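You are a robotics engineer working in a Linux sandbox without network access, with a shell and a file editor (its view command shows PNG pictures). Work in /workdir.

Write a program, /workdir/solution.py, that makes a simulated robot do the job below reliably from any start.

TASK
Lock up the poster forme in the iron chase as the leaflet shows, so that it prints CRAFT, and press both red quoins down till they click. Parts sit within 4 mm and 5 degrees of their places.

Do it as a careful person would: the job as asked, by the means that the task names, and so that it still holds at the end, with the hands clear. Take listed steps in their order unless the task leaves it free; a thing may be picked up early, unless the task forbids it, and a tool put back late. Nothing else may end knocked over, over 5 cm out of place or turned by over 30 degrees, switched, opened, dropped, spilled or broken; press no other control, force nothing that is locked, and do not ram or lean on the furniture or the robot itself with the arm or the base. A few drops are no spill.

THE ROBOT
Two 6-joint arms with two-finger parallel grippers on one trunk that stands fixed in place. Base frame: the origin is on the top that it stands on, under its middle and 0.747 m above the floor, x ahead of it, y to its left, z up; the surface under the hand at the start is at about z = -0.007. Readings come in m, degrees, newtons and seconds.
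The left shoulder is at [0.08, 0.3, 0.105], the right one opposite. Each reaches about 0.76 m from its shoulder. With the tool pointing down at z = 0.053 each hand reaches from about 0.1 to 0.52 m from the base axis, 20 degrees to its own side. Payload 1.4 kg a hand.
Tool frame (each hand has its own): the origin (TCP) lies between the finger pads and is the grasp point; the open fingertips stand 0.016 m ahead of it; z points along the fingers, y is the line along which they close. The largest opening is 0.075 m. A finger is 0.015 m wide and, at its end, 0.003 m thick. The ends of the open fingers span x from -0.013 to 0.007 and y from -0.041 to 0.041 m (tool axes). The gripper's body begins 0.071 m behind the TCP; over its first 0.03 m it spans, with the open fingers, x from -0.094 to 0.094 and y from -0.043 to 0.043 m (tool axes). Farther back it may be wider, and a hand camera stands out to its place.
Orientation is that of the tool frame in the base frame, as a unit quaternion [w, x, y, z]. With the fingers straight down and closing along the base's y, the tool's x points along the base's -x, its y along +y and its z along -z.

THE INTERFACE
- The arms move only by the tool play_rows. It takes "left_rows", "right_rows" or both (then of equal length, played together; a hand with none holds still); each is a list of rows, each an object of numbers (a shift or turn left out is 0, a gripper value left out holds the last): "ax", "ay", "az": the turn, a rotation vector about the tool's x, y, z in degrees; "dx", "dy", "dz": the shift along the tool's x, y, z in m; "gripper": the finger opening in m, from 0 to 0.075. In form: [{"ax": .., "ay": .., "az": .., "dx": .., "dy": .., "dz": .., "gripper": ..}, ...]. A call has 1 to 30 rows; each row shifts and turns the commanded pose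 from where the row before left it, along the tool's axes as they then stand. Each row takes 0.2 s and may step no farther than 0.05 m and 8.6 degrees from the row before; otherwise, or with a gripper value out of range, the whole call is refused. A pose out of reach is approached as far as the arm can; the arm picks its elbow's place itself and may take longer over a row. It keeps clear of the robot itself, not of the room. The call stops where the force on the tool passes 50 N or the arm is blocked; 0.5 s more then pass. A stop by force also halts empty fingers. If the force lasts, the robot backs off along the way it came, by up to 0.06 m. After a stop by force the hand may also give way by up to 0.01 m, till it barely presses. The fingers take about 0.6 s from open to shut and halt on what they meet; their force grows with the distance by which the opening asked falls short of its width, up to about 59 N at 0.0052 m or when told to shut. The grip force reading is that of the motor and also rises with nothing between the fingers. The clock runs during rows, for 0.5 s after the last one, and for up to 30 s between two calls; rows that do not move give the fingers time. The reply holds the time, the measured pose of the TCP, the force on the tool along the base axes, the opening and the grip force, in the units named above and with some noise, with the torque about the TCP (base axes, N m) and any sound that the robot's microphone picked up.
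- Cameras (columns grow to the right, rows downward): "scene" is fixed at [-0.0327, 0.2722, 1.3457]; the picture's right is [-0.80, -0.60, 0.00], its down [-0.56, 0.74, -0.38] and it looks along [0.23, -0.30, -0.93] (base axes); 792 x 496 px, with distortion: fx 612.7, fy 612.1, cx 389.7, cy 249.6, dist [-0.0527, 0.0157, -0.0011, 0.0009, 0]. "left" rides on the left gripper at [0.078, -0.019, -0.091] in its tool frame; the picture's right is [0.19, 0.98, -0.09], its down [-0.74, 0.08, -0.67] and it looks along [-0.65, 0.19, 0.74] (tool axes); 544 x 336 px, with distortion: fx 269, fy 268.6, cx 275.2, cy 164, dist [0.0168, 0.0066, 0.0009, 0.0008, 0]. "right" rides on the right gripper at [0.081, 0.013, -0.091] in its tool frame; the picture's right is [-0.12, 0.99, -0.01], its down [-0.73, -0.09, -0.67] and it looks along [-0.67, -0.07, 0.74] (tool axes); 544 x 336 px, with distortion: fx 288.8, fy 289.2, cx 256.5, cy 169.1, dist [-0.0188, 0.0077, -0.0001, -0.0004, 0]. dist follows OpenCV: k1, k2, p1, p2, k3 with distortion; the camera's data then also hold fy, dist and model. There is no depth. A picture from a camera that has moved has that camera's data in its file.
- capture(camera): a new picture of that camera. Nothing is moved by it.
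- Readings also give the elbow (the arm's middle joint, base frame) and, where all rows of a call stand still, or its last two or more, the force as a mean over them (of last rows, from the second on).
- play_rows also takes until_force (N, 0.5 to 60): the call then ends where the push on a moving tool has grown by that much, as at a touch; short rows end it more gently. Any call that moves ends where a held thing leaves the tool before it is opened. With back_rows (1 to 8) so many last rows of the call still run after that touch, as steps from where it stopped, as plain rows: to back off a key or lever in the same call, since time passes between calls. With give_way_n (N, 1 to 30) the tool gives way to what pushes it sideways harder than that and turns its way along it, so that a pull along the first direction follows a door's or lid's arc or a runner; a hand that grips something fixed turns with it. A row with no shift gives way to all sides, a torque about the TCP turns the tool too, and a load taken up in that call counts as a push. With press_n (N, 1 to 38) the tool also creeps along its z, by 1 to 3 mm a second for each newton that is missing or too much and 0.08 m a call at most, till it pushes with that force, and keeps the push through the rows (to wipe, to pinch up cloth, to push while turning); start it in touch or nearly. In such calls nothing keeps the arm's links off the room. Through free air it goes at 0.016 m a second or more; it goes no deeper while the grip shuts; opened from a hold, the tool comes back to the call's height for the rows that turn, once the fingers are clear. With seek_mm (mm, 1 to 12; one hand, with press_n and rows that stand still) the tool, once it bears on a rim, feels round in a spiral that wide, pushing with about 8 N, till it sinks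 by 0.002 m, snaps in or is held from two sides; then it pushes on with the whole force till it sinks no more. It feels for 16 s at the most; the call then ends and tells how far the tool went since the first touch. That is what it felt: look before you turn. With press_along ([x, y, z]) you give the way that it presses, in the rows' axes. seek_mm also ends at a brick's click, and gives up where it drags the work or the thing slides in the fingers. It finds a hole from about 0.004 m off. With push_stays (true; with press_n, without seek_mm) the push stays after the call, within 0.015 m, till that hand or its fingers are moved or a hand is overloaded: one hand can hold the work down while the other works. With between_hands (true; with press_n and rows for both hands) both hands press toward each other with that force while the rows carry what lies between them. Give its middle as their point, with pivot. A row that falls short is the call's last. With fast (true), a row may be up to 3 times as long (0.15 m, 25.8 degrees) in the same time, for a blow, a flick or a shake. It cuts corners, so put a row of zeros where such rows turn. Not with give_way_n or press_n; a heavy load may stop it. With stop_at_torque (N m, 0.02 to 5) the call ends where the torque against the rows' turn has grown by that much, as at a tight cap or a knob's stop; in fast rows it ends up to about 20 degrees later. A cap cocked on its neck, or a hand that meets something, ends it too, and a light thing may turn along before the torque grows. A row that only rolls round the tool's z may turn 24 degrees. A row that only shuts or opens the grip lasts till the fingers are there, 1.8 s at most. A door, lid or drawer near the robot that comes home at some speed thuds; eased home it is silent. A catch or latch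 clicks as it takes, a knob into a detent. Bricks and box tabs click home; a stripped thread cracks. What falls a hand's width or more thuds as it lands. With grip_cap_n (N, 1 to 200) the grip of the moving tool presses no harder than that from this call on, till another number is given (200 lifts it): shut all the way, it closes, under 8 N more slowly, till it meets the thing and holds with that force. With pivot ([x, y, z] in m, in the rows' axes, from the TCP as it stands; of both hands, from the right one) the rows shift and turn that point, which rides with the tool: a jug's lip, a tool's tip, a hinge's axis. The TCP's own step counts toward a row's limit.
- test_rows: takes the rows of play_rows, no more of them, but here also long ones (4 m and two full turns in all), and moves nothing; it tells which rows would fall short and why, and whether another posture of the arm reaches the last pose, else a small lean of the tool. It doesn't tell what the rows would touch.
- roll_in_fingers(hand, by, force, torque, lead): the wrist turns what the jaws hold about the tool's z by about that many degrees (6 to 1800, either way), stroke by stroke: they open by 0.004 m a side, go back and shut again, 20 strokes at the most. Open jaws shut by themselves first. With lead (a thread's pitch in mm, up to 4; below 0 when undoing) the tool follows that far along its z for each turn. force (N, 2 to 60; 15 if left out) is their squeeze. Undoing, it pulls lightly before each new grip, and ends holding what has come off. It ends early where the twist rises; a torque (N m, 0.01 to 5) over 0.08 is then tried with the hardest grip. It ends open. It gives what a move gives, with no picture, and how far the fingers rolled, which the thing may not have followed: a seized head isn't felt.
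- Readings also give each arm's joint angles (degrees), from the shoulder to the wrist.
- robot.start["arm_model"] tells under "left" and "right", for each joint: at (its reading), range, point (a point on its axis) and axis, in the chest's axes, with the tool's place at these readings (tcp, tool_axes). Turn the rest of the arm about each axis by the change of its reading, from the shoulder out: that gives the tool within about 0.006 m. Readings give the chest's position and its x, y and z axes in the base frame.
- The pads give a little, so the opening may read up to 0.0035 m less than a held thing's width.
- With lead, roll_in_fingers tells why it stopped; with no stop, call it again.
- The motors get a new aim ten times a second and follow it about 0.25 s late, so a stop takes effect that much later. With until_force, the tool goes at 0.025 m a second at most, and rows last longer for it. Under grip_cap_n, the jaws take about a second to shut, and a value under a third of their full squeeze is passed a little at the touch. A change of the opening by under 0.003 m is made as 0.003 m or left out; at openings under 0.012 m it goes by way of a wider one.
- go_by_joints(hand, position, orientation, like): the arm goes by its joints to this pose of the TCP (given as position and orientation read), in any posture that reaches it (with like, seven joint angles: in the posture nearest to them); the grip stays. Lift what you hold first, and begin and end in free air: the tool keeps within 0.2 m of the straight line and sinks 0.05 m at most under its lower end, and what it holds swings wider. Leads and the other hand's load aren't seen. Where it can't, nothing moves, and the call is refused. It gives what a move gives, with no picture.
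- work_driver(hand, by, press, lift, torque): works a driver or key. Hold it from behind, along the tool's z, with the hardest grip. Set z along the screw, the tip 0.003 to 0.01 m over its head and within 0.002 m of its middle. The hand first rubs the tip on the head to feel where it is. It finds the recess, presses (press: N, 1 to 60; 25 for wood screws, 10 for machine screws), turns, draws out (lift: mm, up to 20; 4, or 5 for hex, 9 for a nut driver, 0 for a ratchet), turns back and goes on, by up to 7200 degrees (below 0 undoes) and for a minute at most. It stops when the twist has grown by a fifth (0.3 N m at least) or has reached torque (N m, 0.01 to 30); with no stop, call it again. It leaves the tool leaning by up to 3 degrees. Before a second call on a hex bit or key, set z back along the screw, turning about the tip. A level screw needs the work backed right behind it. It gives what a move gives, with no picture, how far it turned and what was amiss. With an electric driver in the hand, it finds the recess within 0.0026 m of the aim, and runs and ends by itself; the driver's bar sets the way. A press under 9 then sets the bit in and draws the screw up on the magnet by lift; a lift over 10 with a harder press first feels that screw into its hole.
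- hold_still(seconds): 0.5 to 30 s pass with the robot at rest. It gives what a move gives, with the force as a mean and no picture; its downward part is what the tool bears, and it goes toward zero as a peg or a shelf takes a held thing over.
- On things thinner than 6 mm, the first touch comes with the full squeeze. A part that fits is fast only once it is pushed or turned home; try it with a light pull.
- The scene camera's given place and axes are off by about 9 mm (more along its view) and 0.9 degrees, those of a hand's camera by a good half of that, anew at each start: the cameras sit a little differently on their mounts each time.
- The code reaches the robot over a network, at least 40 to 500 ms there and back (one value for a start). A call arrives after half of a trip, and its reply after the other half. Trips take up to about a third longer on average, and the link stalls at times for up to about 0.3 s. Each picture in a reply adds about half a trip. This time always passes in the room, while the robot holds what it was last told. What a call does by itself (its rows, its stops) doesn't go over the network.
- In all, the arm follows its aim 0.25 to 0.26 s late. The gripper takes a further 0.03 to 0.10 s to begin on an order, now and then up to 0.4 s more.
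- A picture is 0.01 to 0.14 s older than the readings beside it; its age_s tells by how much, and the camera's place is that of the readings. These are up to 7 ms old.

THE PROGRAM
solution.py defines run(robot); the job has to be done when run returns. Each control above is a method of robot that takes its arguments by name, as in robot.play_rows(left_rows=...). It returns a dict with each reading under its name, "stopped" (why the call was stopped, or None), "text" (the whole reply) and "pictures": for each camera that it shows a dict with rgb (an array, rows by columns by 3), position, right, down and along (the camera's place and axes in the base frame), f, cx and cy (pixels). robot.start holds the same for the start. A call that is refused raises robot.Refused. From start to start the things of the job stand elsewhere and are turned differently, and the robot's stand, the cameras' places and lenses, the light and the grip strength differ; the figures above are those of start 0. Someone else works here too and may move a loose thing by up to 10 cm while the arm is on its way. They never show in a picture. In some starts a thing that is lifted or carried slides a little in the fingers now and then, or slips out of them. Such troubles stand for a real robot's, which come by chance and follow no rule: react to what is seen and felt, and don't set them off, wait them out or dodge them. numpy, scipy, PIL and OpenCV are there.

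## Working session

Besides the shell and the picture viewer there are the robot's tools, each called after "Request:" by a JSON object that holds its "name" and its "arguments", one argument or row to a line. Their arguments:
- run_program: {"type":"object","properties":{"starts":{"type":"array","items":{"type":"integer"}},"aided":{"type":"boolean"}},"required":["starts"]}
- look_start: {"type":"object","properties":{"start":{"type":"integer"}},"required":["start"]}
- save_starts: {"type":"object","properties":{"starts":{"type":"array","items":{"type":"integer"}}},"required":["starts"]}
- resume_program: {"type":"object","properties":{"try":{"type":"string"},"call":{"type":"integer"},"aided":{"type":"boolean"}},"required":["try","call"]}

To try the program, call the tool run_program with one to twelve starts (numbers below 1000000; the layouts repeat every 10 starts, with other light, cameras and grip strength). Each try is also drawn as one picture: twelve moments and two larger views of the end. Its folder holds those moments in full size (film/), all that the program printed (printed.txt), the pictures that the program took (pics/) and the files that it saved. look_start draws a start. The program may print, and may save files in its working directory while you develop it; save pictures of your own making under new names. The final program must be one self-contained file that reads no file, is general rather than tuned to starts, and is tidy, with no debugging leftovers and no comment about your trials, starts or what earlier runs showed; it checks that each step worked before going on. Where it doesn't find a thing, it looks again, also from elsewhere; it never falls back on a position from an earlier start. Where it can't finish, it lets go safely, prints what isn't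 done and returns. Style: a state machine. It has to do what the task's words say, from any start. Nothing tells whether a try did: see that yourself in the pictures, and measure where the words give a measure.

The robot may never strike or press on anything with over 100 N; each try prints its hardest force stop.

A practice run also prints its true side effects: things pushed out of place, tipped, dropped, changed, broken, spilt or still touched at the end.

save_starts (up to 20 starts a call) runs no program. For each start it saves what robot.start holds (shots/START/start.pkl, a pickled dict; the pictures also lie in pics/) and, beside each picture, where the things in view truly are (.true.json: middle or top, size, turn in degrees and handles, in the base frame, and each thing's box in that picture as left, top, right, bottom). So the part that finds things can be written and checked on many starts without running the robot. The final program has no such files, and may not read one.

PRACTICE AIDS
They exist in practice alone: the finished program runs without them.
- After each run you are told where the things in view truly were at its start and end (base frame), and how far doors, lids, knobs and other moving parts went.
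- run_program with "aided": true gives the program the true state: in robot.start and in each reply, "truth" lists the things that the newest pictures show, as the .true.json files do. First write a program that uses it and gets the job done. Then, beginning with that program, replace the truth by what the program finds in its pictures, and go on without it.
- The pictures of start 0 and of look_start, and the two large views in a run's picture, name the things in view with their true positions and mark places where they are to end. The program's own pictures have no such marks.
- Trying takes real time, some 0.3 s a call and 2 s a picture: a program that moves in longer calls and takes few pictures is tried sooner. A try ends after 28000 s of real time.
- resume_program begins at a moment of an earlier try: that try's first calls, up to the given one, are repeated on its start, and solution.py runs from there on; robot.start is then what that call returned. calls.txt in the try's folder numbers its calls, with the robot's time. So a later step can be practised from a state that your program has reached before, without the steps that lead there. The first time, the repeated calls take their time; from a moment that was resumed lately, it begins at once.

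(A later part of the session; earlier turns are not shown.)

```bash
cd /workdir && cat src/c_vision.py src/b_shapes.py
```

```text
# -------------------------------------------------------------------- vision

Item = namedtuple('Item', 'shape pose scale')
Match = namedtuple('Match', 'pose scale information gradient support count misfit residue weakest')
CONTRAST = np.array([[.33, .34, .33], [.8, -.8, 0], [.35, .35, -.7]], 'f4')


def sample(image, uv):
    flat = np.ascontiguousarray(uv, 'f4').reshape(len(uv), -1, 2)
    values = cv2.remap(image, flat, None, cv2.INTER_LINEAR, borderMode=cv2.BORDER_REPLICATE)
    return values.reshape(uv.shape[:-1] + image.shape[2:])


def blur(image, sigma):
    return cv2.GaussianBlur(image, (0, 0), sigma)


def disc(radius):
    return cv2.getStructuringElement(cv2.MORPH_ELLIPSE, (2 * radius + 1, 2 * radius + 1))


def grow(mask, radius):
    return cv2.dilate(mask.astype('u1'), disc(radius)) > 0


def shrink(mask, radius):
    return cv2.erode(mask.astype('u1'), disc(radius)) > 0


class Picture:
    """An undistorted picture. All poses given to it are in its camera's frame."""

    def __init__(self, data, gains=(1, 1, 1)):
        self.height, self.width = data['rgb'].shape[:2]
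        self.f, self.centre = data['f'], np.array([data['cx'], data['cy']])
        ideal = np.array([[self.f, 0, data['cx']], [0, self.f, data['cy']], [0, 0, 1]])
        lens = ideal.copy()
        lens[1, 1] = data.get('fy', self.f)
        maps = cv2.initUndistortRectifyMap(lens, np.array(data.get('dist', [0] * 5), float), None, ideal,
                                           (self.width, self.height), cv2.CV_32FC1)
        self.rgb = cv2.remap(data['rgb'], *maps, cv2.INTER_CUBIC, borderMode=cv2.BORDER_REPLICATE).astype('f4')
        self.valid = np.pad(((maps[0] > 5) & (maps[0] < self.width - 6) & (maps[1] > 5)
                             & (maps[1] < self.height - 6))[6:-6, 6:-6], 6)
        self.tones = self.rgb @ CONTRAST.T
        self.clear = self.valid
        self.balance(gains)

    def balance(self, gains):
        """Works out the cues (wood or yellow, red, lightness) under this white balance."""
        smooth = blur(self.rgb, 0.7)
        burnt = np.clip((smooth.max(2, keepdims=True) - 235) / 15, 0, 1)
        smooth = smooth * np.float32(gains)
        self.level = np.median(smooth[:self.height // 2])
        r, g, b = np.log(smooth + 0.06 * self.level).transpose(2, 0, 1)
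        light = (r + g + b) / 3 - np.log(self.level)
        self.hues = np.dstack([r - g, g - b, light])
        plain = np.float32((np.abs(light) < 0.45) & (r - b < 0.1))
        sums = blur(np.dstack([plain * (r - b), plain * light, plain])[::8, ::8], 5)
        usual = cv2.resize(sums[..., :2] / (sums[..., 2:] + 0.02), (self.width, self.height))
        light = light - usual[..., 1]
        red = np.clip((r - g - 0.45 * np.maximum(g - b, 0) - 0.18) / 0.15, 0, 1)
        warm = np.clip((r - b - usual[..., 0] + 0.3 * np.minimum(light, 0) - 0.09 - 0.1 * burnt[..., 0]) / 0.15, 0, 1)
        self.tinted = np.maximum(warm, red)
        self.cues = np.dstack([warm * (1 - cv2.dilate(red, disc(2))), red, np.clip(0.7 * light, -0.9, 0.4)])

    def project(self, points):
        return points[..., :2] / np.maximum(points[..., 2:], 0.005) * self.f + self.centre

    def rays(self, uv):
        return np.concatenate([(uv - self.centre) / self.f, np.ones(np.shape(uv)[:-1] + (1,))], -1)

    def lookup(self, mask, points):
        x, y = np.moveaxis(np.rint(self.project(points)).astype(int), -1, 0)
        return mask[y.clip(0, self.height - 1), x.clip(0, self.width - 1)] & (points[..., 2] > 0.02)

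    def window(self, item, margin):
        uv = self.project(apply(item.pose, item.shape.corners * item.scale))
        low = np.clip(uv.min(0) - margin, 0, (self.width - 2, self.height - 2)).astype(int)
        return low, np.clip(uv.max(0) + margin, low + 2, (self.width, self.height)).astype(int)

    def flow(self, pose, points, normals):
        """How far the edge points move along their picture normals per step of the pose."""
        P = apply(pose, points)
        pull = np.c_[normals, -(normals * P[:, :2]).sum(1) / P[:, 2]] * (self.f / P[:, 2:]) @ pose[:3, :3]
        return np.c_[np.cross(points, pull), pull]


class Sketch:
    """What a window of a picture would show of the items; the first item is the subject."""

    def __init__(self, picture, items, window=None, fine=3):
        self.picture, self.subject, self.fine = picture, items[0], fine
        self.low, high = window or picture.window(items[0], 12)
        self.size = high - self.low
        self.crop = np.s_[self.low[1]:high[1], self.low[0]:high[0]]
        self.labels = np.zeros(self.size[::-1] * fine, 'i2')
        self.nearness = np.zeros(self.labels.shape, 'f4')
        materials = [TABLE]
        for item in items:
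            a, b = picture.window(item, 1)
            if (a < high).all() and (b > self.low).all():
                for face, tint in zip(item.shape.faces, item.shape.tint):
                    self.draw(face, item, len(materials) + tint)
            materials += item.shape.materials
        self.materials = np.array(materials)
        self.coarse = np.ascontiguousarray(self.labels[fine // 2::fine, fine // 2::fine])
        self.own = (self.coarse > 0) & (self.coarse <= len(items[0].shape.materials))

    def to_grid(self, uv):
        return (uv - self.low + 0.5) * self.fine - 0.5

    def draw(self, face, item, label):
        normal = item.pose[:3, :3] @ face.normal
        distance = face.normal @ face.loops[0][0] * item.scale + normal @ item.pose[:3, 3]
        if distance > -1e-4:
            return
        loops = [self.to_grid(self.picture.project(apply(item.pose, loop * item.scale))) for loop in face.loops]
        x0, y0 = corner = np.maximum(loops[0].min(0), 0).astype(int)
        x1, y1 = np.minimum(loops[0].max(0) + 2, self.size * self.fine).astype(int)
        if x0 >= x1 or y0 >= y1:
            return
        inside = np.zeros((y1 - y0, x1 - x0), 'u1')
        cv2.fillPoly(inside, [np.rint((loop - corner) * 16).astype('i4') for loop in loops], 1, shift=4)
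        cx, cy = self.to_grid(self.picture.centre)
        a, b = normal[:2] / (distance * self.picture.f * self.fine)
        near = (np.float32(a * (np.arange(x0, x1) - cx) + normal[2] / distance)
                + np.float32(b * (np.arange(y0, y1) - cy))[:, None])
        front = inside.view(bool) & (near > self.nearness[y0:y1, x0:x1])
        np.copyto(self.nearness[y0:y1, x0:x1], near, where=front)
        np.copyto(self.labels[y0:y1, x0:x1], label, where=front)

    def paint(self, colours, sigma, shading=1):
        fine = np.take(colours, self.labels, axis=0) * shading
        return blur(cv2.resize(fine, tuple(self.size), interpolation=cv2.INTER_AREA), sigma)

    def imitation(self):
        """The sketch in the tones and the shadows that each label has in the real picture."""
        tones, near = self.picture.tones[self.crop], grow(self.own, 7) & self.picture.clear[self.crop]
        pure = (cv2.dilate(self.coarse, disc(1)) == cv2.erode(self.coarse, disc(1))) & near
        colours = np.tile(np.median(tones[::4, ::4], axis=(0, 1)), (len(self.materials), 1))
        present = np.unique(self.coarse[near])
        for label in present:
            area = (self.coarse == label) & near
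            colours[label] = np.median(tones[area & pure if (area & pure).sum() > 5 else area], axis=0)
        ratio = np.log((tones[..., 0].clip(0) + 3) / (colours[self.coarse, 0].clip(0) + 3))

        def local_mean(area, sigma, default):
            cells = cv2.resize(np.dstack([ratio * area, area]), tuple(self.size // 3 + 1), interpolation=cv2.INTER_AREA)
            total, weight = np.moveaxis(blur(cells, sigma), -1, 0)
            return (total + 0.02 * default) / (weight + 0.02)

        shading = np.tile(local_mean(pure, 4, 0), (len(colours), 1, 1))
        for label in present:
            shading[label] = local_mean(pure & (self.coarse == label), 3, shading[label])
        own = self.subject.shape.materials
        if INK in own:
            wood = colours[1 + self.subject.shape.tint[1]]
            colours[1 + own.index(INK)] = np.minimum(colours[1 + own.index(INK)], wood * (0.8, 0.8, 0.6))
        rows, columns = (np.arange(n) // (3 * self.fine) for n in self.labels.shape)
        return self.paint(colours, 0.8, np.exp(shading)[self.labels, rows[:, None], columns, None])

    def edges(self):
        """The subject's visible edge points, with their places and normals in the picture."""
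        shape, pose, scale = self.subject
        P = apply(pose, shape.points * scale)
        uv = self.picture.project(P)
        along = self.picture.project(P + shape.tangents @ pose[:3, :3].T * MM) - uv
        behind = sample(cv2.erode(self.nearness, np.ones((3, 3))), np.rint(self.to_grid(uv)))
        seen = self.picture.lookup(self.picture.clear, P) & (behind * (P[:, 2] - 0.8 * MM) < 1)
        seen &= np.linalg.norm(along, axis=1) * P[:, 2] > 0.3 * MM * self.picture.f
        index = np.flatnonzero(seen)
        index = index[np.unique((uv[index] // 2.5) @ (1, 1000), return_index=True)[1]]
        index = np.sort(index)[::1 + len(index) // 500]
        return shape.points[index] * scale, uv[index], unit(along[index])[:, ::-1] * (1, -1)


def search(picture, item, others, spread):
    """The pose within the covariance `spread` whose edges best meet those of the cues."""
    sketch = Sketch(picture, [item] + others, fine=1)
    points, uv, normals = sketch.edges()
    if len(points) < 8:
        return item.pose
    model = sketch.paint(CUES[sketch.materials], 1.0)
    jump = sample(model, uv - sketch.low + 2 * normals) - sample(model, uv - sketch.low - 2 * normals)
    keep = np.flatnonzero(np.linalg.norm(jump, axis=1) > 0.2)
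    if len(keep) < 8:
        return item.pose
    keep = keep[::1 + len(keep) // 110]
    points, normals, jump = points[keep], normals[keep], jump[keep]
    values, vectors = np.linalg.eigh(spread)
    root = vectors * np.sqrt(np.maximum(values, 0))
    reach = np.sqrt(((picture.flow(item.pose, points, normals) @ root) ** 2).sum(1).mean())
    random, best, width = np.random.default_rng(0), np.zeros((1, 6)), 1.3
    while reach * width > 1.2:
        count = 2500 if reach * width > 8 else 500
        trials = np.vstack([best, best[random.integers(len(best), size=count)] + random.normal(0, width, (count, 6))])
        steps = trials @ root.T
        moved = points @ Rotation.from_rotvec(steps[:, :3]).as_matrix().transpose(0, 2, 1) + steps[:, None, 3:]
        uv = picture.project(apply(item.pose, moved))
        gap = np.clip(reach * width / 3, 2, 5)
        cues = blur(picture.cues, gap / 2.5)
        met = ((sample(cues, uv + gap * normals) - sample(cues, uv - gap * normals)) * jump).sum(2) / (jump ** 2).sum(1)
        score = np.clip(met, -0.3, 0.8) @ unit(np.linalg.norm(jump, axis=1)) / np.sqrt(len(jump))
        best = trials[np.argsort(0.003 * (trials ** 2).sum(1) - score)[:12]]
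        width /= 2.5
    return item.pose @ motion(root @ best[0])


def refine(picture, item, others, spread, rounds=((5, 3), (2, 2))):
    """Fits the pose by sliding the sketch's edge profiles over the picture. None if out of sight."""
    pose, stiffness = item.pose, np.linalg.inv(spread + 1e-12 * np.eye(6))
    taps = np.arange(-2.5, 2.6, 0.5)
    for ranges in rounds:
        sketch = Sketch(picture, [item._replace(pose=pose)] + others)
        points, uv, normals = sketch.edges()
        if len(points) < 10:
            return None
        painted = sketch.imitation()
        model = sample(painted, (uv - sketch.low)[:, None] + normals[:, None] * taps[:, None])
        model -= model.mean(1, keepdims=True)
        power = np.sqrt((model ** 2).sum((1, 2)))
        keep = np.linalg.norm(np.diff(model[:, 3:8], axis=1), axis=2).sum(1) > 0.06 * picture.level
        if keep.sum() < 10:
            return None
        points, normals, model, power = points[keep], normals[keep], model[keep], power[keep]
        trust = np.minimum((power + np.sqrt((model[..., 1:] ** 2).sum((1, 2)))) / (0.5 * picture.level), 1)
        rows = np.arange(len(points))
        for reach in ranges:
            uv = picture.project(apply(pose, points))
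            line = uv[:, None] + normals[:, None] * np.arange(-reach - 3, reach + 3.1, 0.5)[:, None]
            real = sum(sample(picture.tones, line + (normals[:, ::-1] * (a, -a))[:, None]) for a in (-.7, .7)) / 2
            real = np.lib.stride_tricks.sliding_window_view(real, len(taps), axis=1)
            real = real - real.mean(3, keepdims=True)
            norm = np.sqrt((real ** 2).sum((2, 3)) + (0.3 * power[:, None]) ** 2) * power[:, None]
            likeness = np.einsum('nsct,ntc->ns', real, model) / norm
            peak = likeness[:, 1:-1].argmax(1) + 1
            a, b, c = (likeness[rows, peak + k] for k in (-1, 0, 1))
            slide = (peak + np.clip(0.5 * (a - c) / (a - 2 * b + c - 1e-6), -1, 1)) / 2 - reach - 0.5
            found, aim = trust * ((b > 0.6) & (b >= a) & (b >= c)), uv + normals * slide[:, None]
            for _ in range(4):
                error = ((picture.project(apply(pose, points)) - aim) * normals).sum(1)
                flow = picture.flow(pose, points, normals)
                weight = found / (1 + (3.5 * error / reach) ** 2) * min(1, 30 / trust.sum()) / 0.5 ** 2
                information, gradient = flow.T @ (flow * weight[:, None]), flow.T @ (error * weight)
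                step = -np.linalg.solve(information + stiffness, gradient + stiffness @ step_of(inv(item.pose) @ pose))
                pose, gradient = pose @ motion(step), gradient + information @ step
    area = grow(sketch.own, 3) & picture.clear[sketch.crop]
    if not area.any():
        return None
    tinted, seen = CUES[sketch.materials, :2].sum(1)[sketch.coarse], picture.tinted[sketch.crop]
    misfit = np.abs(seen - np.clip(seen, cv2.erode(tinted, disc(1)), cv2.dilate(tinted, disc(2))))[area].mean()
    tones = picture.tones[sketch.crop]
    residue = np.sqrt(((tones - painted)[area] ** 2).mean() / (tones[area].var(0).mean() + 1))
    size = picture.f / apply(pose, points)[:, 2]
    met, facing = found * (np.abs(error) < np.maximum(1, 0.7 * MM * size)), (flow[:, 3:5] / size[:, None]) ** 2
    support = min(met.sum() / trust.sum(), 0.2 + ((met @ facing + 1) / (trust @ facing + 1)).min())
    sides = np.c_[facing * (points[:, :2] > 0), facing * (points[:, :2] < 0)]
    weakest = ((met @ sides + 1) / (trust @ sides + 1)).min()
    return Match(pose, item.scale, information, gradient, support, len(points), misfit, residue, weakest)


def locate(picture, item, others, spread):
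    return refine(picture, item._replace(pose=search(picture, item, others, spread)), others, spread)


def rank(picture, candidates, margin, taken=None):
    """Slides each candidate over the picture: (how much it explains, the share of it met, pose) for each."""
    low, high = picture.window(candidates[0], 40)
    around = np.s_[low[1]:high[1], low[0]:high[0]]
    ground = np.median(np.append(picture.cues[around][picture.clear[around], 2], np.float32(0)))
    dark = np.clip((ground - picture.cues[..., 2] - 0.05) / 0.25, 0, 1) * (1 - picture.cues[..., :2].sum(2))
    signs = np.dstack([picture.cues[..., :2], 0.6 * dark, np.ones_like(dark)]) * picture.clear[..., None]
    if taken is not None:
        signs[taken, :3] = 0
    signs = np.pad(signs, ((margin, margin), (margin, margin), (0, 0)))
    expected = np.c_[CUES[:, :2], 0.6 * (CUES[:, 2] < 0)].astype('f4')
    results = []
    for item in candidates:
        low, high = picture.window(item, 2)
        sketch = Sketch(picture, [item], (low, high), 2 if (high - low).max() < 70 else 1)
        model = sketch.paint(expected[sketch.materials], 0.8)
        energy = (model ** 2).sum(2)
        region = signs[low[1]:high[1] + 2 * margin, low[0]:high[0] + 2 * margin]
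        _, gain, _, at = cv2.minMaxLoc(cv2.matchTemplate(region, np.dstack([2 * model, -energy]), cv2.TM_CCORR))
        slide = (np.array(at) - margin) * item.pose[2, 3] / picture.f
        results.append((gain, gain / (energy.sum() + 1), shift(*slide) @ item.pose))
    return results


# -------------------------------------------------------------------- shapes
# Outlines are in millimetres at nominal size; the common scale is measured in the run.

TABLE, WOOD, INK, RED, IRON, PLATE, YELLOW, BLACK = range(8)
CUES = np.array([(0, 0, 0), (1, 0, 0), (.1, 0, -.3), (0, 1, 0), (0, 0, -.3), (0, 0, .2), (1, 0, .1), (0, 0, -.5)], 'f4')
Face = namedtuple('Face', 'loops normal material')


class Shape:
    """A solid made of flat faces, with points along the edges that pictures are matched to."""

    def __init__(self, faces, edges=None):
        self.faces = [Face([np.array(loop) * MM for loop in f.loops], f.normal, f.material) for f in faces]
        keys = [(f.material, int(np.argmax(np.r_[f.normal, -f.normal]))) for f in faces]
        tints = sorted(set(keys))
        self.tint = [tints.index(key) for key in keys]
        self.materials = [material for material, _ in tints]
        loops = [np.array(loop) for f in faces for loop in f.loops]
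        if edges is None:
            edges = sorted({tuple(sorted((tuple(a), tuple(b)))) for loop in loops for a, b in pairs(loop)})
        points, tangents = [], []
        for a, b in np.array(edges, float):
            count = max(1, int(np.linalg.norm(b - a) / 1.5))
            points += [a + (b - a) * (k + 0.5) / count for k in range(count)]
            tangents += [unit(b - a)] * count
        self.points, self.tangents = np.array(points) * MM, np.array(tangents)
        low, high = np.vstack(loops).min(0) * MM, np.vstack(loops).max(0) * MM
        self.size = high - low
        self.corners = np.array(list(itertools.product(*zip(low, high))))


def pairs(loop):
    return zip(loop, np.roll(loop, -1, axis=0))


def oblong(width, depth, x=0, y=0):
    return [(x + a * width / 2, y + b * depth / 2) for a, b in ((1, -1), (1, 1), (-1, 1), (-1, -1))]


def raised(loop, z):
    return np.array([(x, y, z) for x, y in loop], float)


def lid(loops, z, material, up=1):
    return [Face([raised(loop, z) for loop in loops], np.array([0.0, 0.0, up]), material)]


def walls(lower, z0, upper, z1, material):
    quads = [(a, b, d, c) for (a, b), (c, d) in zip(pairs(raised(lower, z0)), pairs(raised(upper, z1)))]
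    return [Face([quad], unit(np.cross(quad[2] - quad[0], quad[3] - quad[1])), material) for quad in quads]


def loft(sections, material):
    faces = lid([sections[0][0]], sections[0][1], material, -1) + lid([sections[-1][0]], sections[-1][1], material)
    return faces + [f for a, b in zip(sections, sections[1:]) for f in walls(*a, *b, material)]


def type_block(width, depth, *outlines):
    loops = [np.reshape(outline, (-1, 2)) for outline in outlines]
    body = loft([(oblong(width, depth), 0), (oblong(width, depth), 20.3)], WOOD)
    return Shape(body + lid(loops, 23.3, INK) + [f for loop in loops for f in walls(loop, 20.3, loop, 23.3, WOOD)])


def strip(length):
    return Shape(loft([(oblong(length, 17), 0), (oblong(length, 17), 16)], WOOD))


def quoin(length):
    return Shape(loft([(oblong(length, 15), 0), (oblong(length, 20), 11), (oblong(length, 20), 22)], RED))


def chase():
    outer, inner = oblong(236, 168), oblong(200, 132)[::-1]
    faces = lid([outer, inner], 16, IRON) + walls(outer, 0, outer, 16, IRON) + walls(inner, 4, inner, 16, IRON)
    for material, (x, y, z), size in MARKS:
        faces += lid([oblong(*size, x, y)], z, material)
    return Shape(faces + lid([inner], 4, PLATE))


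@functools.lru_cache(64)
def gripper(opening):
    """The hand in tool axes. Only the fingers' outline toward the camera is matched."""
    cuts = [(-64, -62, 7.2, 23.6), (-56.3, -62, 6.9, 23.6), (-13.4, -31.7, 5.7, 6.8), (15.3, -7.7, 4.5, 2.6)]
    faces, edges = loft([(oblong(90, 86, -31), -75), (oblong(90, 86, -31), -64)], BLACK), []
    for side in (1, -1):
        pad = side * opening / 2
        faces += loft([(oblong(front - back, thick, (front + back) / 2, pad + side * thick / 2), z)
                       for z, back, front, thick in cuts], BLACK)
        line = [(front, pad + side * thick, z) for z, _, front, thick in cuts[1:]]
        line += [(4.5, pad, 15.3), (-7.7, pad, 15.3), (-31.7, pad, -13.4)][:3 if opening > 20 else 1]
        edges += zip(line, line[1:])
    return Shape(faces, edges)


MARKS = [(RED, (-77.5, 75.4, 16.2), (46, 12.8)), (YELLOW, (-18.7, -56, 4.2), (96, 16)),
         (YELLOW, (90.3, 10.4, 4.2), (16, 51.6))]
SHAPES = {
    'chase': chase(),
    'long strip': strip(161.7),
    'short strip': strip(110.2),
    'long quoin': quoin(100),
    'short quoin': quoin(56),
    'arrow': type_block(161.7, 25.4, [-77, 0, -51, -10.2, -53.5, -3.6, 46, -3.6, 55.5, -9.3, 77.5, -9.3, 69, 0,
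                                      77.5, 9.3, 55.5, 9.3, 46, 3.6, -53.5, 3.6, -51, 10.2]),
    'T': type_block(29.2, 50.8, [6.1, -23.8, 6.1, 14.2, 13, 14.2, 13, 23.8, -13, 23.8, -13, 14.2, -6.1, 14.2,
                                 -6.1, -23.8]),
    'F': type_block(27.6, 50.8, [12.2, -23.8, 12.2, 23.8, -12.2, 23.8, -12.2, 14.2, -.2, 14.2, -.2, 6.6, -11.4, 6.6,
                                 -11.4, -2.8, -.2, -2.8, -.2, -23.8]),
    'A': type_block(37.9, 50.8, [17.3, -23.8, 11.5, 23.8, -11.5, 23.8, -17.3, -23.8, -4.6, -23.8, -3.7, -16.2,
                                 3.7, -16.2, 4.6, -23.8], [2.6, -8.6, -2.6, -8.6, 0, 16]),
    'R': type_block(34.5, 50.8, [15.6, -23.8, 15.6, 23.8, -5, 23.8, -12.5, 20.8, -15.4, 13, -14.2, 6, -10.3, 2.7,
                                 -14, .3, -15.6, -6, -15.6, -23.8, -2.7, -23.8, -2.7, -1.3, 2.2, -1, 2.2, -23.8],
                    [2.2, 6, -3.3, 6.5, -3.3, 13.8, 2.2, 14.3]),
    'C': type_block(31, 50.8, [0, -24.3, 7, -23, 12, -18.8, 14, -11, 14, 11, 12, 18.8, 7, 23, 0, 24.3, -7, 23,
                               -12, 19, -14, 12, -14, 5, -2.7, 5, -2.6, 15, 2.6, 15, 2.6, -15, -2.6, -15, -2.7, -3.4,
                               -14, -3.4, -14, -11, -12, -18.8, -7, -23]),
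    'E': type_block(26.2, 50.8, [11.5, -23.8, 11.5, 23.8, -11, 23.8, -11, 14.2, .3, 14.2, .3, 5.2, -10.5, 5.2,
                                 -10.5, -4, .3, -4, .3, -14.2, -11.5, -14.2, -11.5, -23.8]),
    'K': type_block(36.2, 50.8, [16.5, -23.8, 16.5, 23.8, 3.8, 23.8, 3.8, 5, -1.8, 23.8, -14.8, 23.8, -7.8, 2.3,
                                 -16.5, -23.8, -3, -23.8, 3.7, -2.5, 3.7, -23.8]),
}
LETTERS = tuple('TFARCEK')
SPARE_LETTERS = ('E', 'K')
PLAIN = ('long strip', 'short strip', 'long quoin', 'short quoin')
```

```bash
cd /workdir && cat src/a_geo.py src/z_dev.py dv.py sh.py lg.sh ed.py
```

```text
"""Locks up the poster forme: sets CRAFT in the chase and presses both quoins home.

The hand cameras measure everything. Shape models are matched to their pictures, and
a Kalman filter turns the matches into the places of the things and the errors of the
arms. Lengths are in metres, angles in radians, and the table top is z = 0.
"""
import contextlib
import enum
import functools
import itertools
from collections import Counter, namedtuple

import cv2
import numpy as np
from scipy import ndimage
from scipy.spatial import ConvexHull
from scipy.spatial.transform import Rotation

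MM = 0.001
DEG = np.pi / 180


# ------------------------------------------------------------------ geometry

def rotation(axis, angle):
    """A rotation matrix about the x, y or z axis (0, 1, 2). Like most of this section it takes arrays too."""
    i, j = (axis + 1) % 3, (axis + 2) % 3
    R = np.zeros(np.shape(angle) + (3, 3))
    R[..., axis, axis] = 1
    R[..., i, i] = R[..., j, j] = np.cos(angle)
    R[..., j, i] = np.sin(angle)
    R[..., i, j] = -R[..., j, i]
    return R


rx, ry, rz = (functools.partial(rotation, axis) for axis in range(3))


def frame(R=np.eye(3), p=(0, 0, 0)):
    T = np.zeros(np.broadcast_shapes(R.shape[:-2], np.shape(p)[:-1]) + (4, 4))
    T[..., :3, :3], T[..., :3, 3], T[..., 3, 3] = R, p, 1
    return T


def shift(x=0.0, y=0.0, z=0.0):
    return frame(p=(x, y, z))


def inv(T):
    return np.linalg.inv(T)


def apply(T, points):
    return np.asarray(points) @ T[:3, :3].T + T[:3, 3]


def motion(step):
    """The transform for a step given as (rotation vector, translation)."""
    return frame(cv2.Rodrigues(np.array(step[:3], float))[0], step[3:6])


def step_of(T):
    R = T[:3, :3]
    axis = np.array([R[2, 1] - R[1, 2], R[0, 2] - R[2, 0], R[1, 0] - R[0, 1]]) / 2
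    sine, cosine = np.linalg.norm(axis), (np.trace(R) - 1) / 2
    if cosine < -0.9:
        turn = Rotation.from_matrix(R).as_rotvec()
    else:
        turn = axis * (np.arctan2(sine, cosine) / sine if sine > 1e-12 else 1)
    return np.concatenate([turn, T[:3, 3]])


def adjoint(T):
    """Turns a step in the frame T into the same step in the frame that T is given in."""
    A = np.zeros((6, 6))
    A[:3, :3] = A[3:, 3:] = T[:3, :3]
    A[3:, :3] = np.cross(T[:3, 3], T[:3, :3].T).T
    return A


def yaw_of(T):
    return np.arctan2(T[1, 0], T[0, 0])


def tilt_of(T):
    return np.arccos(np.clip(T[2, 2], -1, 1))


def wrap(angle, period=2 * np.pi):
    return (angle + period / 2) % period - period / 2


def unit(v):
    return v / (np.linalg.norm(v, axis=-1, keepdims=True) + 1e-12)


# ---------------------------------------------------------------- kinematics

SIDE = {'left': 1, 'right': -1}
OTHER = {'left': 'right', 'right': 'left'}
SHOULDER = {hand: np.array([0.06, 0.3 * side, 0.1047]) for hand, side in SIDE.items()}
LIMITS = np.radians([[-148, 173], [-88, 118], [24, 175], [-88, 88], [2, 178], [-118, 118]])
DOWN = np.diag([-1.0, 1.0, -1.0])
WRIST_TO_TOOL = frame(DOWN, (-0.044, 0, -0.1663))
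TOOL_TO_WRIST = inv(WRIST_TO_TOOL)
LINK_MASSES = np.array([1.47, 0.98, 0.47, 0.4, 0.7])
LINK_CENTRES = np.array([(0, 0, .132, 1), (.12, 0, .054, 1), (.03, 0, -.06, 1), (0, 0, 0, 1), (-.01, 0, -.075, 1)])


def links(hand, q):
    """The frames of the six links and of the tool."""
    s, q = SIDE[hand], np.moveaxis(q, -1, 0)
    chain = [frame(rz(-s * q[0]), SHOULDER[hand]), frame(ry(q[1]), (0.02, 0, 0)),
             frame(ry(q[2] - np.pi / 2), (0, 0, 0.264)), frame(ry(q[3] - np.pi / 2), (0.245, 0, 0.06)),
             frame(rx(s * (q[4] - np.pi / 2)), (0, 0, -0.074)), frame(rz(s * q[5])), WRIST_TO_TOOL]
    return np.stack(list(itertools.accumulate(chain, np.matmul)), -3)


def forward(hand, q):
    return links(hand, q)[..., -1, :, :]


def inverse(hand, T):
    """The joint angles for a tool pose. Beyond the arm's length the elbow comes out straight."""
    s = SIDE[hand]
    wrist = T @ TOOL_TO_WRIST
    x, y, z = np.moveaxis(wrist[..., :3, 3] - SHOULDER[hand], -1, 0)
    heading = np.arctan2(y, x)
    M = rz(-heading) @ wrist[..., :3, :3]
    pitch, spin = np.arctan2(M[..., 0, 2], M[..., 2, 2]), np.arctan2(M[..., 1, 0], M[..., 1, 1])
    roll = -np.arcsin(np.clip(M[..., 1, 2], -1, 1))
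    r, z = np.hypot(x, y) - 0.02 + 0.074 * np.sin(pitch), z + 0.074 * np.cos(pitch)
    upper, fore = 0.264, np.hypot(0.245, 0.06)
    bend = np.arccos(np.clip((r * r + z * z - upper ** 2 - fore ** 2) / (2 * upper * fore), -1, 1))
    shoulder = np.arctan2(r, z) - np.arctan2(fore * np.sin(bend), upper + fore * np.cos(bend))
    elbow = bend + np.arctan2(0.06, 0.245)
    return np.stack([-s * heading, shoulder, elbow, pitch - shoulder - elbow + np.pi, s * roll + np.pi / 2, s * spin], -1)


def joint_axes(hand, L):
    s = SIDE[hand]
    return np.stack([sign * L[..., k, :3, axis] for k, (sign, axis) in
                     enumerate([(-s, 2), (1, 1), (1, 1), (1, 1), (s, 0), (s, 2)])], -2)


def gravity_torque(hand, q):
    L = links(hand, q)
    axes = joint_axes(hand, L)
    centres = (L[..., 1:6, :3, :] @ LINK_CENTRES[..., None])[..., 0]
    carried = LINK_MASSES * (np.arange(1, 6) >= np.arange(6)[:, None])
    moment = carried @ centres - carried.sum(1)[:, None] * L[..., :6, :3, 3]
    return 9.81 * (moment[..., 0] * axes[..., 1] - moment[..., 1] * axes[..., 0])


def tool_reading(reply, hand):
    w, x, y, z = reply[hand + '_orientation']
    return frame(Rotation.from_quat([x, y, z, w]).as_matrix(), reply[hand + '_position'])


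def joint_reading(reply, hand):
    return np.radians(np.delete(reply[hand + '_joint angles'], 2))


def camera_reading(picture):
    axes = np.array([picture['right'], picture['down'], picture['along']]).T
    return frame(Rotation.from_matrix(axes).as_matrix(), picture['position'])


# ================================================================= DEV ONLY
import pickle, io, time, traceback, os
LOG = []; CALLS = [0]; JOB = []; SNAPS = []; TRUTH = {}; NOW = [0]
def L(*a): LOG.append(f'[{CALLS[0]} {NOW[0]:.0f}s] ' + ' '.join(str(x) for x in a))
def mm(v): return '(' + ' '.join(f'{x*1000:.1f}' for x in v) + ')'
def dg(v): return '<' + ' '.join(f'{x/DEG:.1f}' for x in np.atleast_1d(v)) + '>'
class Pk(pickle.Pickler):
    def persistent_id(self, o):
        if isinstance(o, type) and globals().get(o.__name__) is o and o.__name__ in ('World', 'Body', 'Grasp', 'Place', 'Job', 'Arm', 'Planner'): return o.__name__
        if isinstance(o, Shape): return 'S' + [k for k in SHAPES if SHAPES[k] is o][0]
        if isinstance(o, Spy): return 'robot'
        if isinstance(o, np.ndarray) and o.size > 80000: return 'big'
def dumps(o):
    b = io.BytesIO(); Pk(b).dump(o); return b.getvalue()
class Spy:
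    def __init__(s, r): s.r = r; s.start = r.start; s.Refused = r.Refused; s.last = None; s.rec = []
    def __getattr__(s, n):
        def f(**k):
            CALLS[0] += 1
            try: r = getattr(s.r, n)(**k)
            except s.Refused as e: L('REFUSED', n, e); raise
            NOW[0] = r.get('time', NOW[0])
            if n == 'capture':
                s.last = r
                for t in r.get('truth', []): TRUTH[t['name']] = [u for u in r['truth'] if u['name'] == t['name']]
            r2 = {a: b for a, b in r.items() if a not in ('pictures', 'truth')}
            s.rec.append((CALLS[0], n, k, r2))
            extra = {a: b for a, b in r2.items() if a not in s.start and a not in ('stopped', 'text') and 'joints allow' not in a and 'mean force' not in a}
            if r.get('stopped') or (extra and n != 'test_rows' and n != 'capture') or (n == 'test_rows' and 'short' in r['text']): L('  !', n, r.get('stopped'), extra)
            if 'press_n' in k or 'until_force' in k:
                h = 'left' if 'left_rows' in k else 'right'; L('  press', k.get('press_n'), mm(r[h + '_position']), r[h + '_wrist_force'])
            return r
        return f
def wrap_method(cls, name, after=None, before=None):
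    old = getattr(cls, name)
    def new(self, *a, **k):
        b = before(self, *a, **k) if before else None
        r = old(self, *a, **k)
        if after: after(self, r, b, *a, **k)
        return r
    setattr(cls, name, new)
def a_look(arm, view, b):
    d = dict(arm.robot.last['pictures'][arm.hand]); d['rgb'] = cv2.imencode('.png', d['rgb'])[1].tobytes()
    SNAPS.append(dict(call=CALLS[0], job=dumps(JOB[0]), view=tuple(view[:4]), data=d, truth=arm.robot.last.get('truth')))
    L(f'  look #{len(SNAPS)-1}', arm.hand, mm(arm.pose[:3, 3]), dg(arm.joints))
wrap_method(Arm, 'look', a_look)
def a_measure(w, m, b, view, body, *a, **k):
    if JOB[0].arm and w.in_sight(view, body) >= 0.2:
        s = step_of(inv(b) @ w.expect(view, body)[0].pose)
        L('     ', body.kind, 'held' if body.parent in SIDE else 'in' if body.parent else '', f'sup {m.support:.2f} n {m.count} mis {m.misfit:.2f} res {m.residue:.2f} d {mm(s[3:])} {dg(s[:3])}' if m else f'NONE sight {w.in_sight(view, body):.2f}')
wrap_method(World, 'measure', a_measure, lambda w, view, body, *a, **k: w.expect(view, body)[0].pose)
def a_slide(arm, r, b, goal, pace=0, within=np.inf, *a, **k):
    L(f'  slide n={CALLS[0]-b} miss {arm.miss(goal)*1000:.1f}/{within*1000:.1f}', mm(arm.pose[:3, 3] - goal[:3, 3]), 'z', mm(goal[2:3, 3]), 'F', arm.force)
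wrap_method(Arm, 'slide', a_slide, lambda *a, **k: CALLS[0])
wrap_method(Arm, 'travel', lambda arm, r, b, goal, *a, **k: L('  travel', arm.hand, mm(goal[:3, 3]), 'err', mm(arm.pose[:3, 3] - goal[:3, 3])))
wrap_method(Arm, 'grip', lambda arm, r, b, o: L('  grip', mm([o, arm.opening])))
HEIGHTS = []
wrap_method(Planner, 'set_obstacles', lambda p, r, b, h: HEIGHTS.append((len(SNAPS), h.astype('f2'))))
def true_offset(job, place):
    ch = TRUTH.get('iron chase')
    key = {'arrow': 'arrow', 'long strip': 'long furn', 'short strip': 'short furn', 'long quoin': 'long wedge', 'short quoin': 'short wedge'}.get(place.kind, f' {place.kind.lower()} letter')
    ts = [t for n in TRUTH if key in n for t in TRUTH[n]]
    if not ch or not ts: return ''
    C = frame(rz(ch[0]['yaw'] * DEG), ch[0]['centre'])
    d = [(apply(inv(C), t['centre'])[:2] - job.seat(place)[:2, 3], t) for t in ts]
    e, t = min(d, key=lambda x: np.linalg.norm(x[0]))
    return f"true {mm(e)} {wrap(t['yaw']-ch[0]['yaw'],90):.0f} z{(t['foot_top_z'][0]-ch[0]['foot_top_z'][0])*1000:.0f} t{t['tilt']}"
def status(job, places):
    return '; '.join(f'{p.name} {mm(job.offset(job.occupant(p), p)[0])}{dg(job.offset(job.occupant(p), p)[1])} {true_offset(job, p)}' for p in places if p and job.occupant(p))
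for _s in State:
    if _s != State.DONE:
        def _b(job, n=_s.name):
            if n != 'CHOOSE': L(n, job.place.name if job.place else '', f'cpu {time.process_time():.0f}')
            if n == 'PICK': L('  grasp', job.grasp.hand, f'w {job.grasp.width*1000:.1f} cost {job.grasp.cost:.1f} tilt {180-tilt_of(job.grasp.approach)/DEG:.0f}', 'at', mm(job.world.place_of(job.part)[:3, 3]), 'relay ' + mm(job.spot[:2, 3]) if job.spot is not None else '')
        def _a(job, r, b, n=_s.name):
            if n in ('SET', 'SNUG', 'PRESS'): L('  =>', status(job, [job.place]))
            if n in ('SURVEY', 'SEARCH'): L('  => scale', round(job.world.scale, 4), [(b.kind, mm(b.pose[:2, 3])) for b in job.world.on(None)])
        wrap_method(Job, _s.name.lower(), _a, _b)
_print = print
def print(*a): L('PRINT', *a); _print(f'[{CALLS[0]}]', *a)
def run(robot):
    spy = Spy(robot); job = Job(spy); JOB.append(job)
    try: job.run()
    except Exception: print(traceback.format_exc()[-900:])
    finally:
        L('END', status(job, FORME))
        _print(f'calls {CALLS[0]} looks {len(SNAPS)} t {NOW[0]:.0f} cpu {time.process_time():.0f} scale {job.world.scale:.3f} clicked {len(job.clicked)}')
        open('log.txt', 'w').write('\n'.join(LOG) + '\n')
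        pickle.dump(dict(snaps=SNAPS, heights=HEIGHTS, rec=spy.rec), open('snaps.pkl', 'wb'))
from lib import *
import pickle,glob,time,sys
from mont import mont
np.set_printoptions(precision=3,suppress=True,linewidth=170)
def overlay(pic,items,s=1,gain=1,only=None):
    im=cv2.resize(np.clip(pic.rgb[...,::-1]*gain*110/pic.level,0,255).astype('u1'),None,fx=s,fy=s,interpolation=cv2.INTER_CUBIC)
    for k,it in enumerate(items[:only]):
        sk=Sketch(pic,[it]+items[:k]+items[k+1:],fine=2)
        for u in sk.edges()[1]:
            x,y=np.rint((u+.5)*s-.5).astype(int); im[y:y+1+(s>2),x:x+1+(s>2)]=(255,255,0) if k%2 else (255,0,255)
    return im
import lib,io
class Up(pickle.Unpickler):
    def persistent_load(s,p):
        if p in('robot','big'): return None
        if p[1:] in SHAPES and p[0]=='S': return SHAPES[p[1:]]
        return getattr(lib,p)
_R={}
def rundir(r):
    a,b=str(r).split('_');return f'/workdir/runs/{int(a):03d}_start{b}'
def runof(r):
    if r not in _R: _R.clear();_R[r]=pickle.load(open(rundir(r)+'/snaps.pkl','rb'))
    return _R[r]
def snap(r,k,obst=False):
    R=runof(r);s=R['snaps'][k];J=Up(io.BytesIO(s['job'])).load();d=dict(s['data']);d['rgb']=cv2.imdecode(np.frombuffer(d['rgb'],'u1'),1)
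    v=View(*s['view'],Picture(d,J.world.gains[s['view'][0]]));J.world.attend(v);J.truth=s['truth']
    if obst: J.planner.set_obstacles([h for n,h in R['heights'] if n<=k%len(R['snaps'])+1][-1].astype(float))
    return J,v
def show(r,ks,n=3,s=1,ov=True,out='v/a.png',crop=None):
    ims=[]
    for k in ks:
        J,v=snap(r,k);W=J.world
        im=overlay(v.picture,[W.expect(v,v.hand)[0]]+W.scenery(v) if ov else [],s)
        if crop: im=np.ascontiguousarray(im[crop[1]*s:crop[3]*s,crop[0]*s:crop[2]*s])
        cv2.putText(im,str(k),(3,14),0,.5,(0,255,0),1);ims.append(im)
    mont(ims,n,out)
def spy_locals(fn,name,*a,**k):
    got=[]
    def prof(fr,ev,arg):
        if ev=='return' and fr.f_code.co_name==name: got.append(dict(fr.f_locals,ret=arg))
    sys.setprofile(prof)
    try: r=fn(*a,**k)
    finally: sys.setprofile(None)
    return r,got
def draw_refine(g,size=420):
    p=g['picture'];sk=g['sketch'];lo=sk.low;s=max(1,min(5,int(size/sk.size.max())))
    im=cv2.resize(np.clip(p.rgb[sk.crop][...,::-1]*110/p.level,0,255).astype('u1'),None,fx=s,fy=s,interpolation=cv2.INTER_CUBIC)
    if 'met' in g:
        for u,m,f,t in zip(p.project(apply(g['pose'],g['points'])),g['met'],g['found'],g['trust']):
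            x,y=np.rint((u-lo+.5)*s-.5).astype(int);k=1+(t>.5)+(m==0);im[y:y+k,x:x+k]=(0,255,0) if m else (0,255,255) if f else (0,0,255)
    return im
from dv import *
# python3 sh.py 14_10 30,31,32 [cols] [scale] [overlay 0/1]
a=sys.argv
ks=[k for p in a[2].split(',') for k in (range(int(p.split('-')[0]),int(p.split('-')[1])+1) if '-' in p else [int(p)])]
show(a[1],ks,int(a[3]) if len(a)>3 else 3,int(a[4]) if len(a)>4 else 1,len(a)<6 or a[5]=='1',crop=eval(a[6]) if len(a)>6 else None)
#!/bin/bash
# lg.sh 15_10 [from] [to] [v]  : log without the measure lines unless v
d=$(printf "runs/%03d_start%s" ${1%_*} ${1#*_})
awk -F'[][ ]' -v a=${2:-0} -v b=${3:-99999} '$2>=a && $2<=b' $d/log.txt | if [ "$4" = v ]; then cat; elif [ "$4" = s ]; then grep -v "\]   [ slt]\|  grip"; else grep -v "\]       "; fi | cut -c1-${W:-170}
def sub(f,a,b,n=1):
    import glob
    p=glob.glob(f'/workdir/src/{f}_*.py')[0];s=open(p).read()
    assert s.count(a)>=1 and (n==0 or s.count(a)==n),(f,s.count(a),a)
    open(p,'w').write(s.replace(a,b))
def between(f,a,b,new):
    import glob
    p=glob.glob(f'/workdir/src/{f}_*.py')[0];s=open(p).read()
    assert s.count(a)==1,(s.count(a),a)
    i=s.index(a);j=s.index(b,i+1) if b else len(s)
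    open(p,'w').write(s[:i]+new+s[j:])
```

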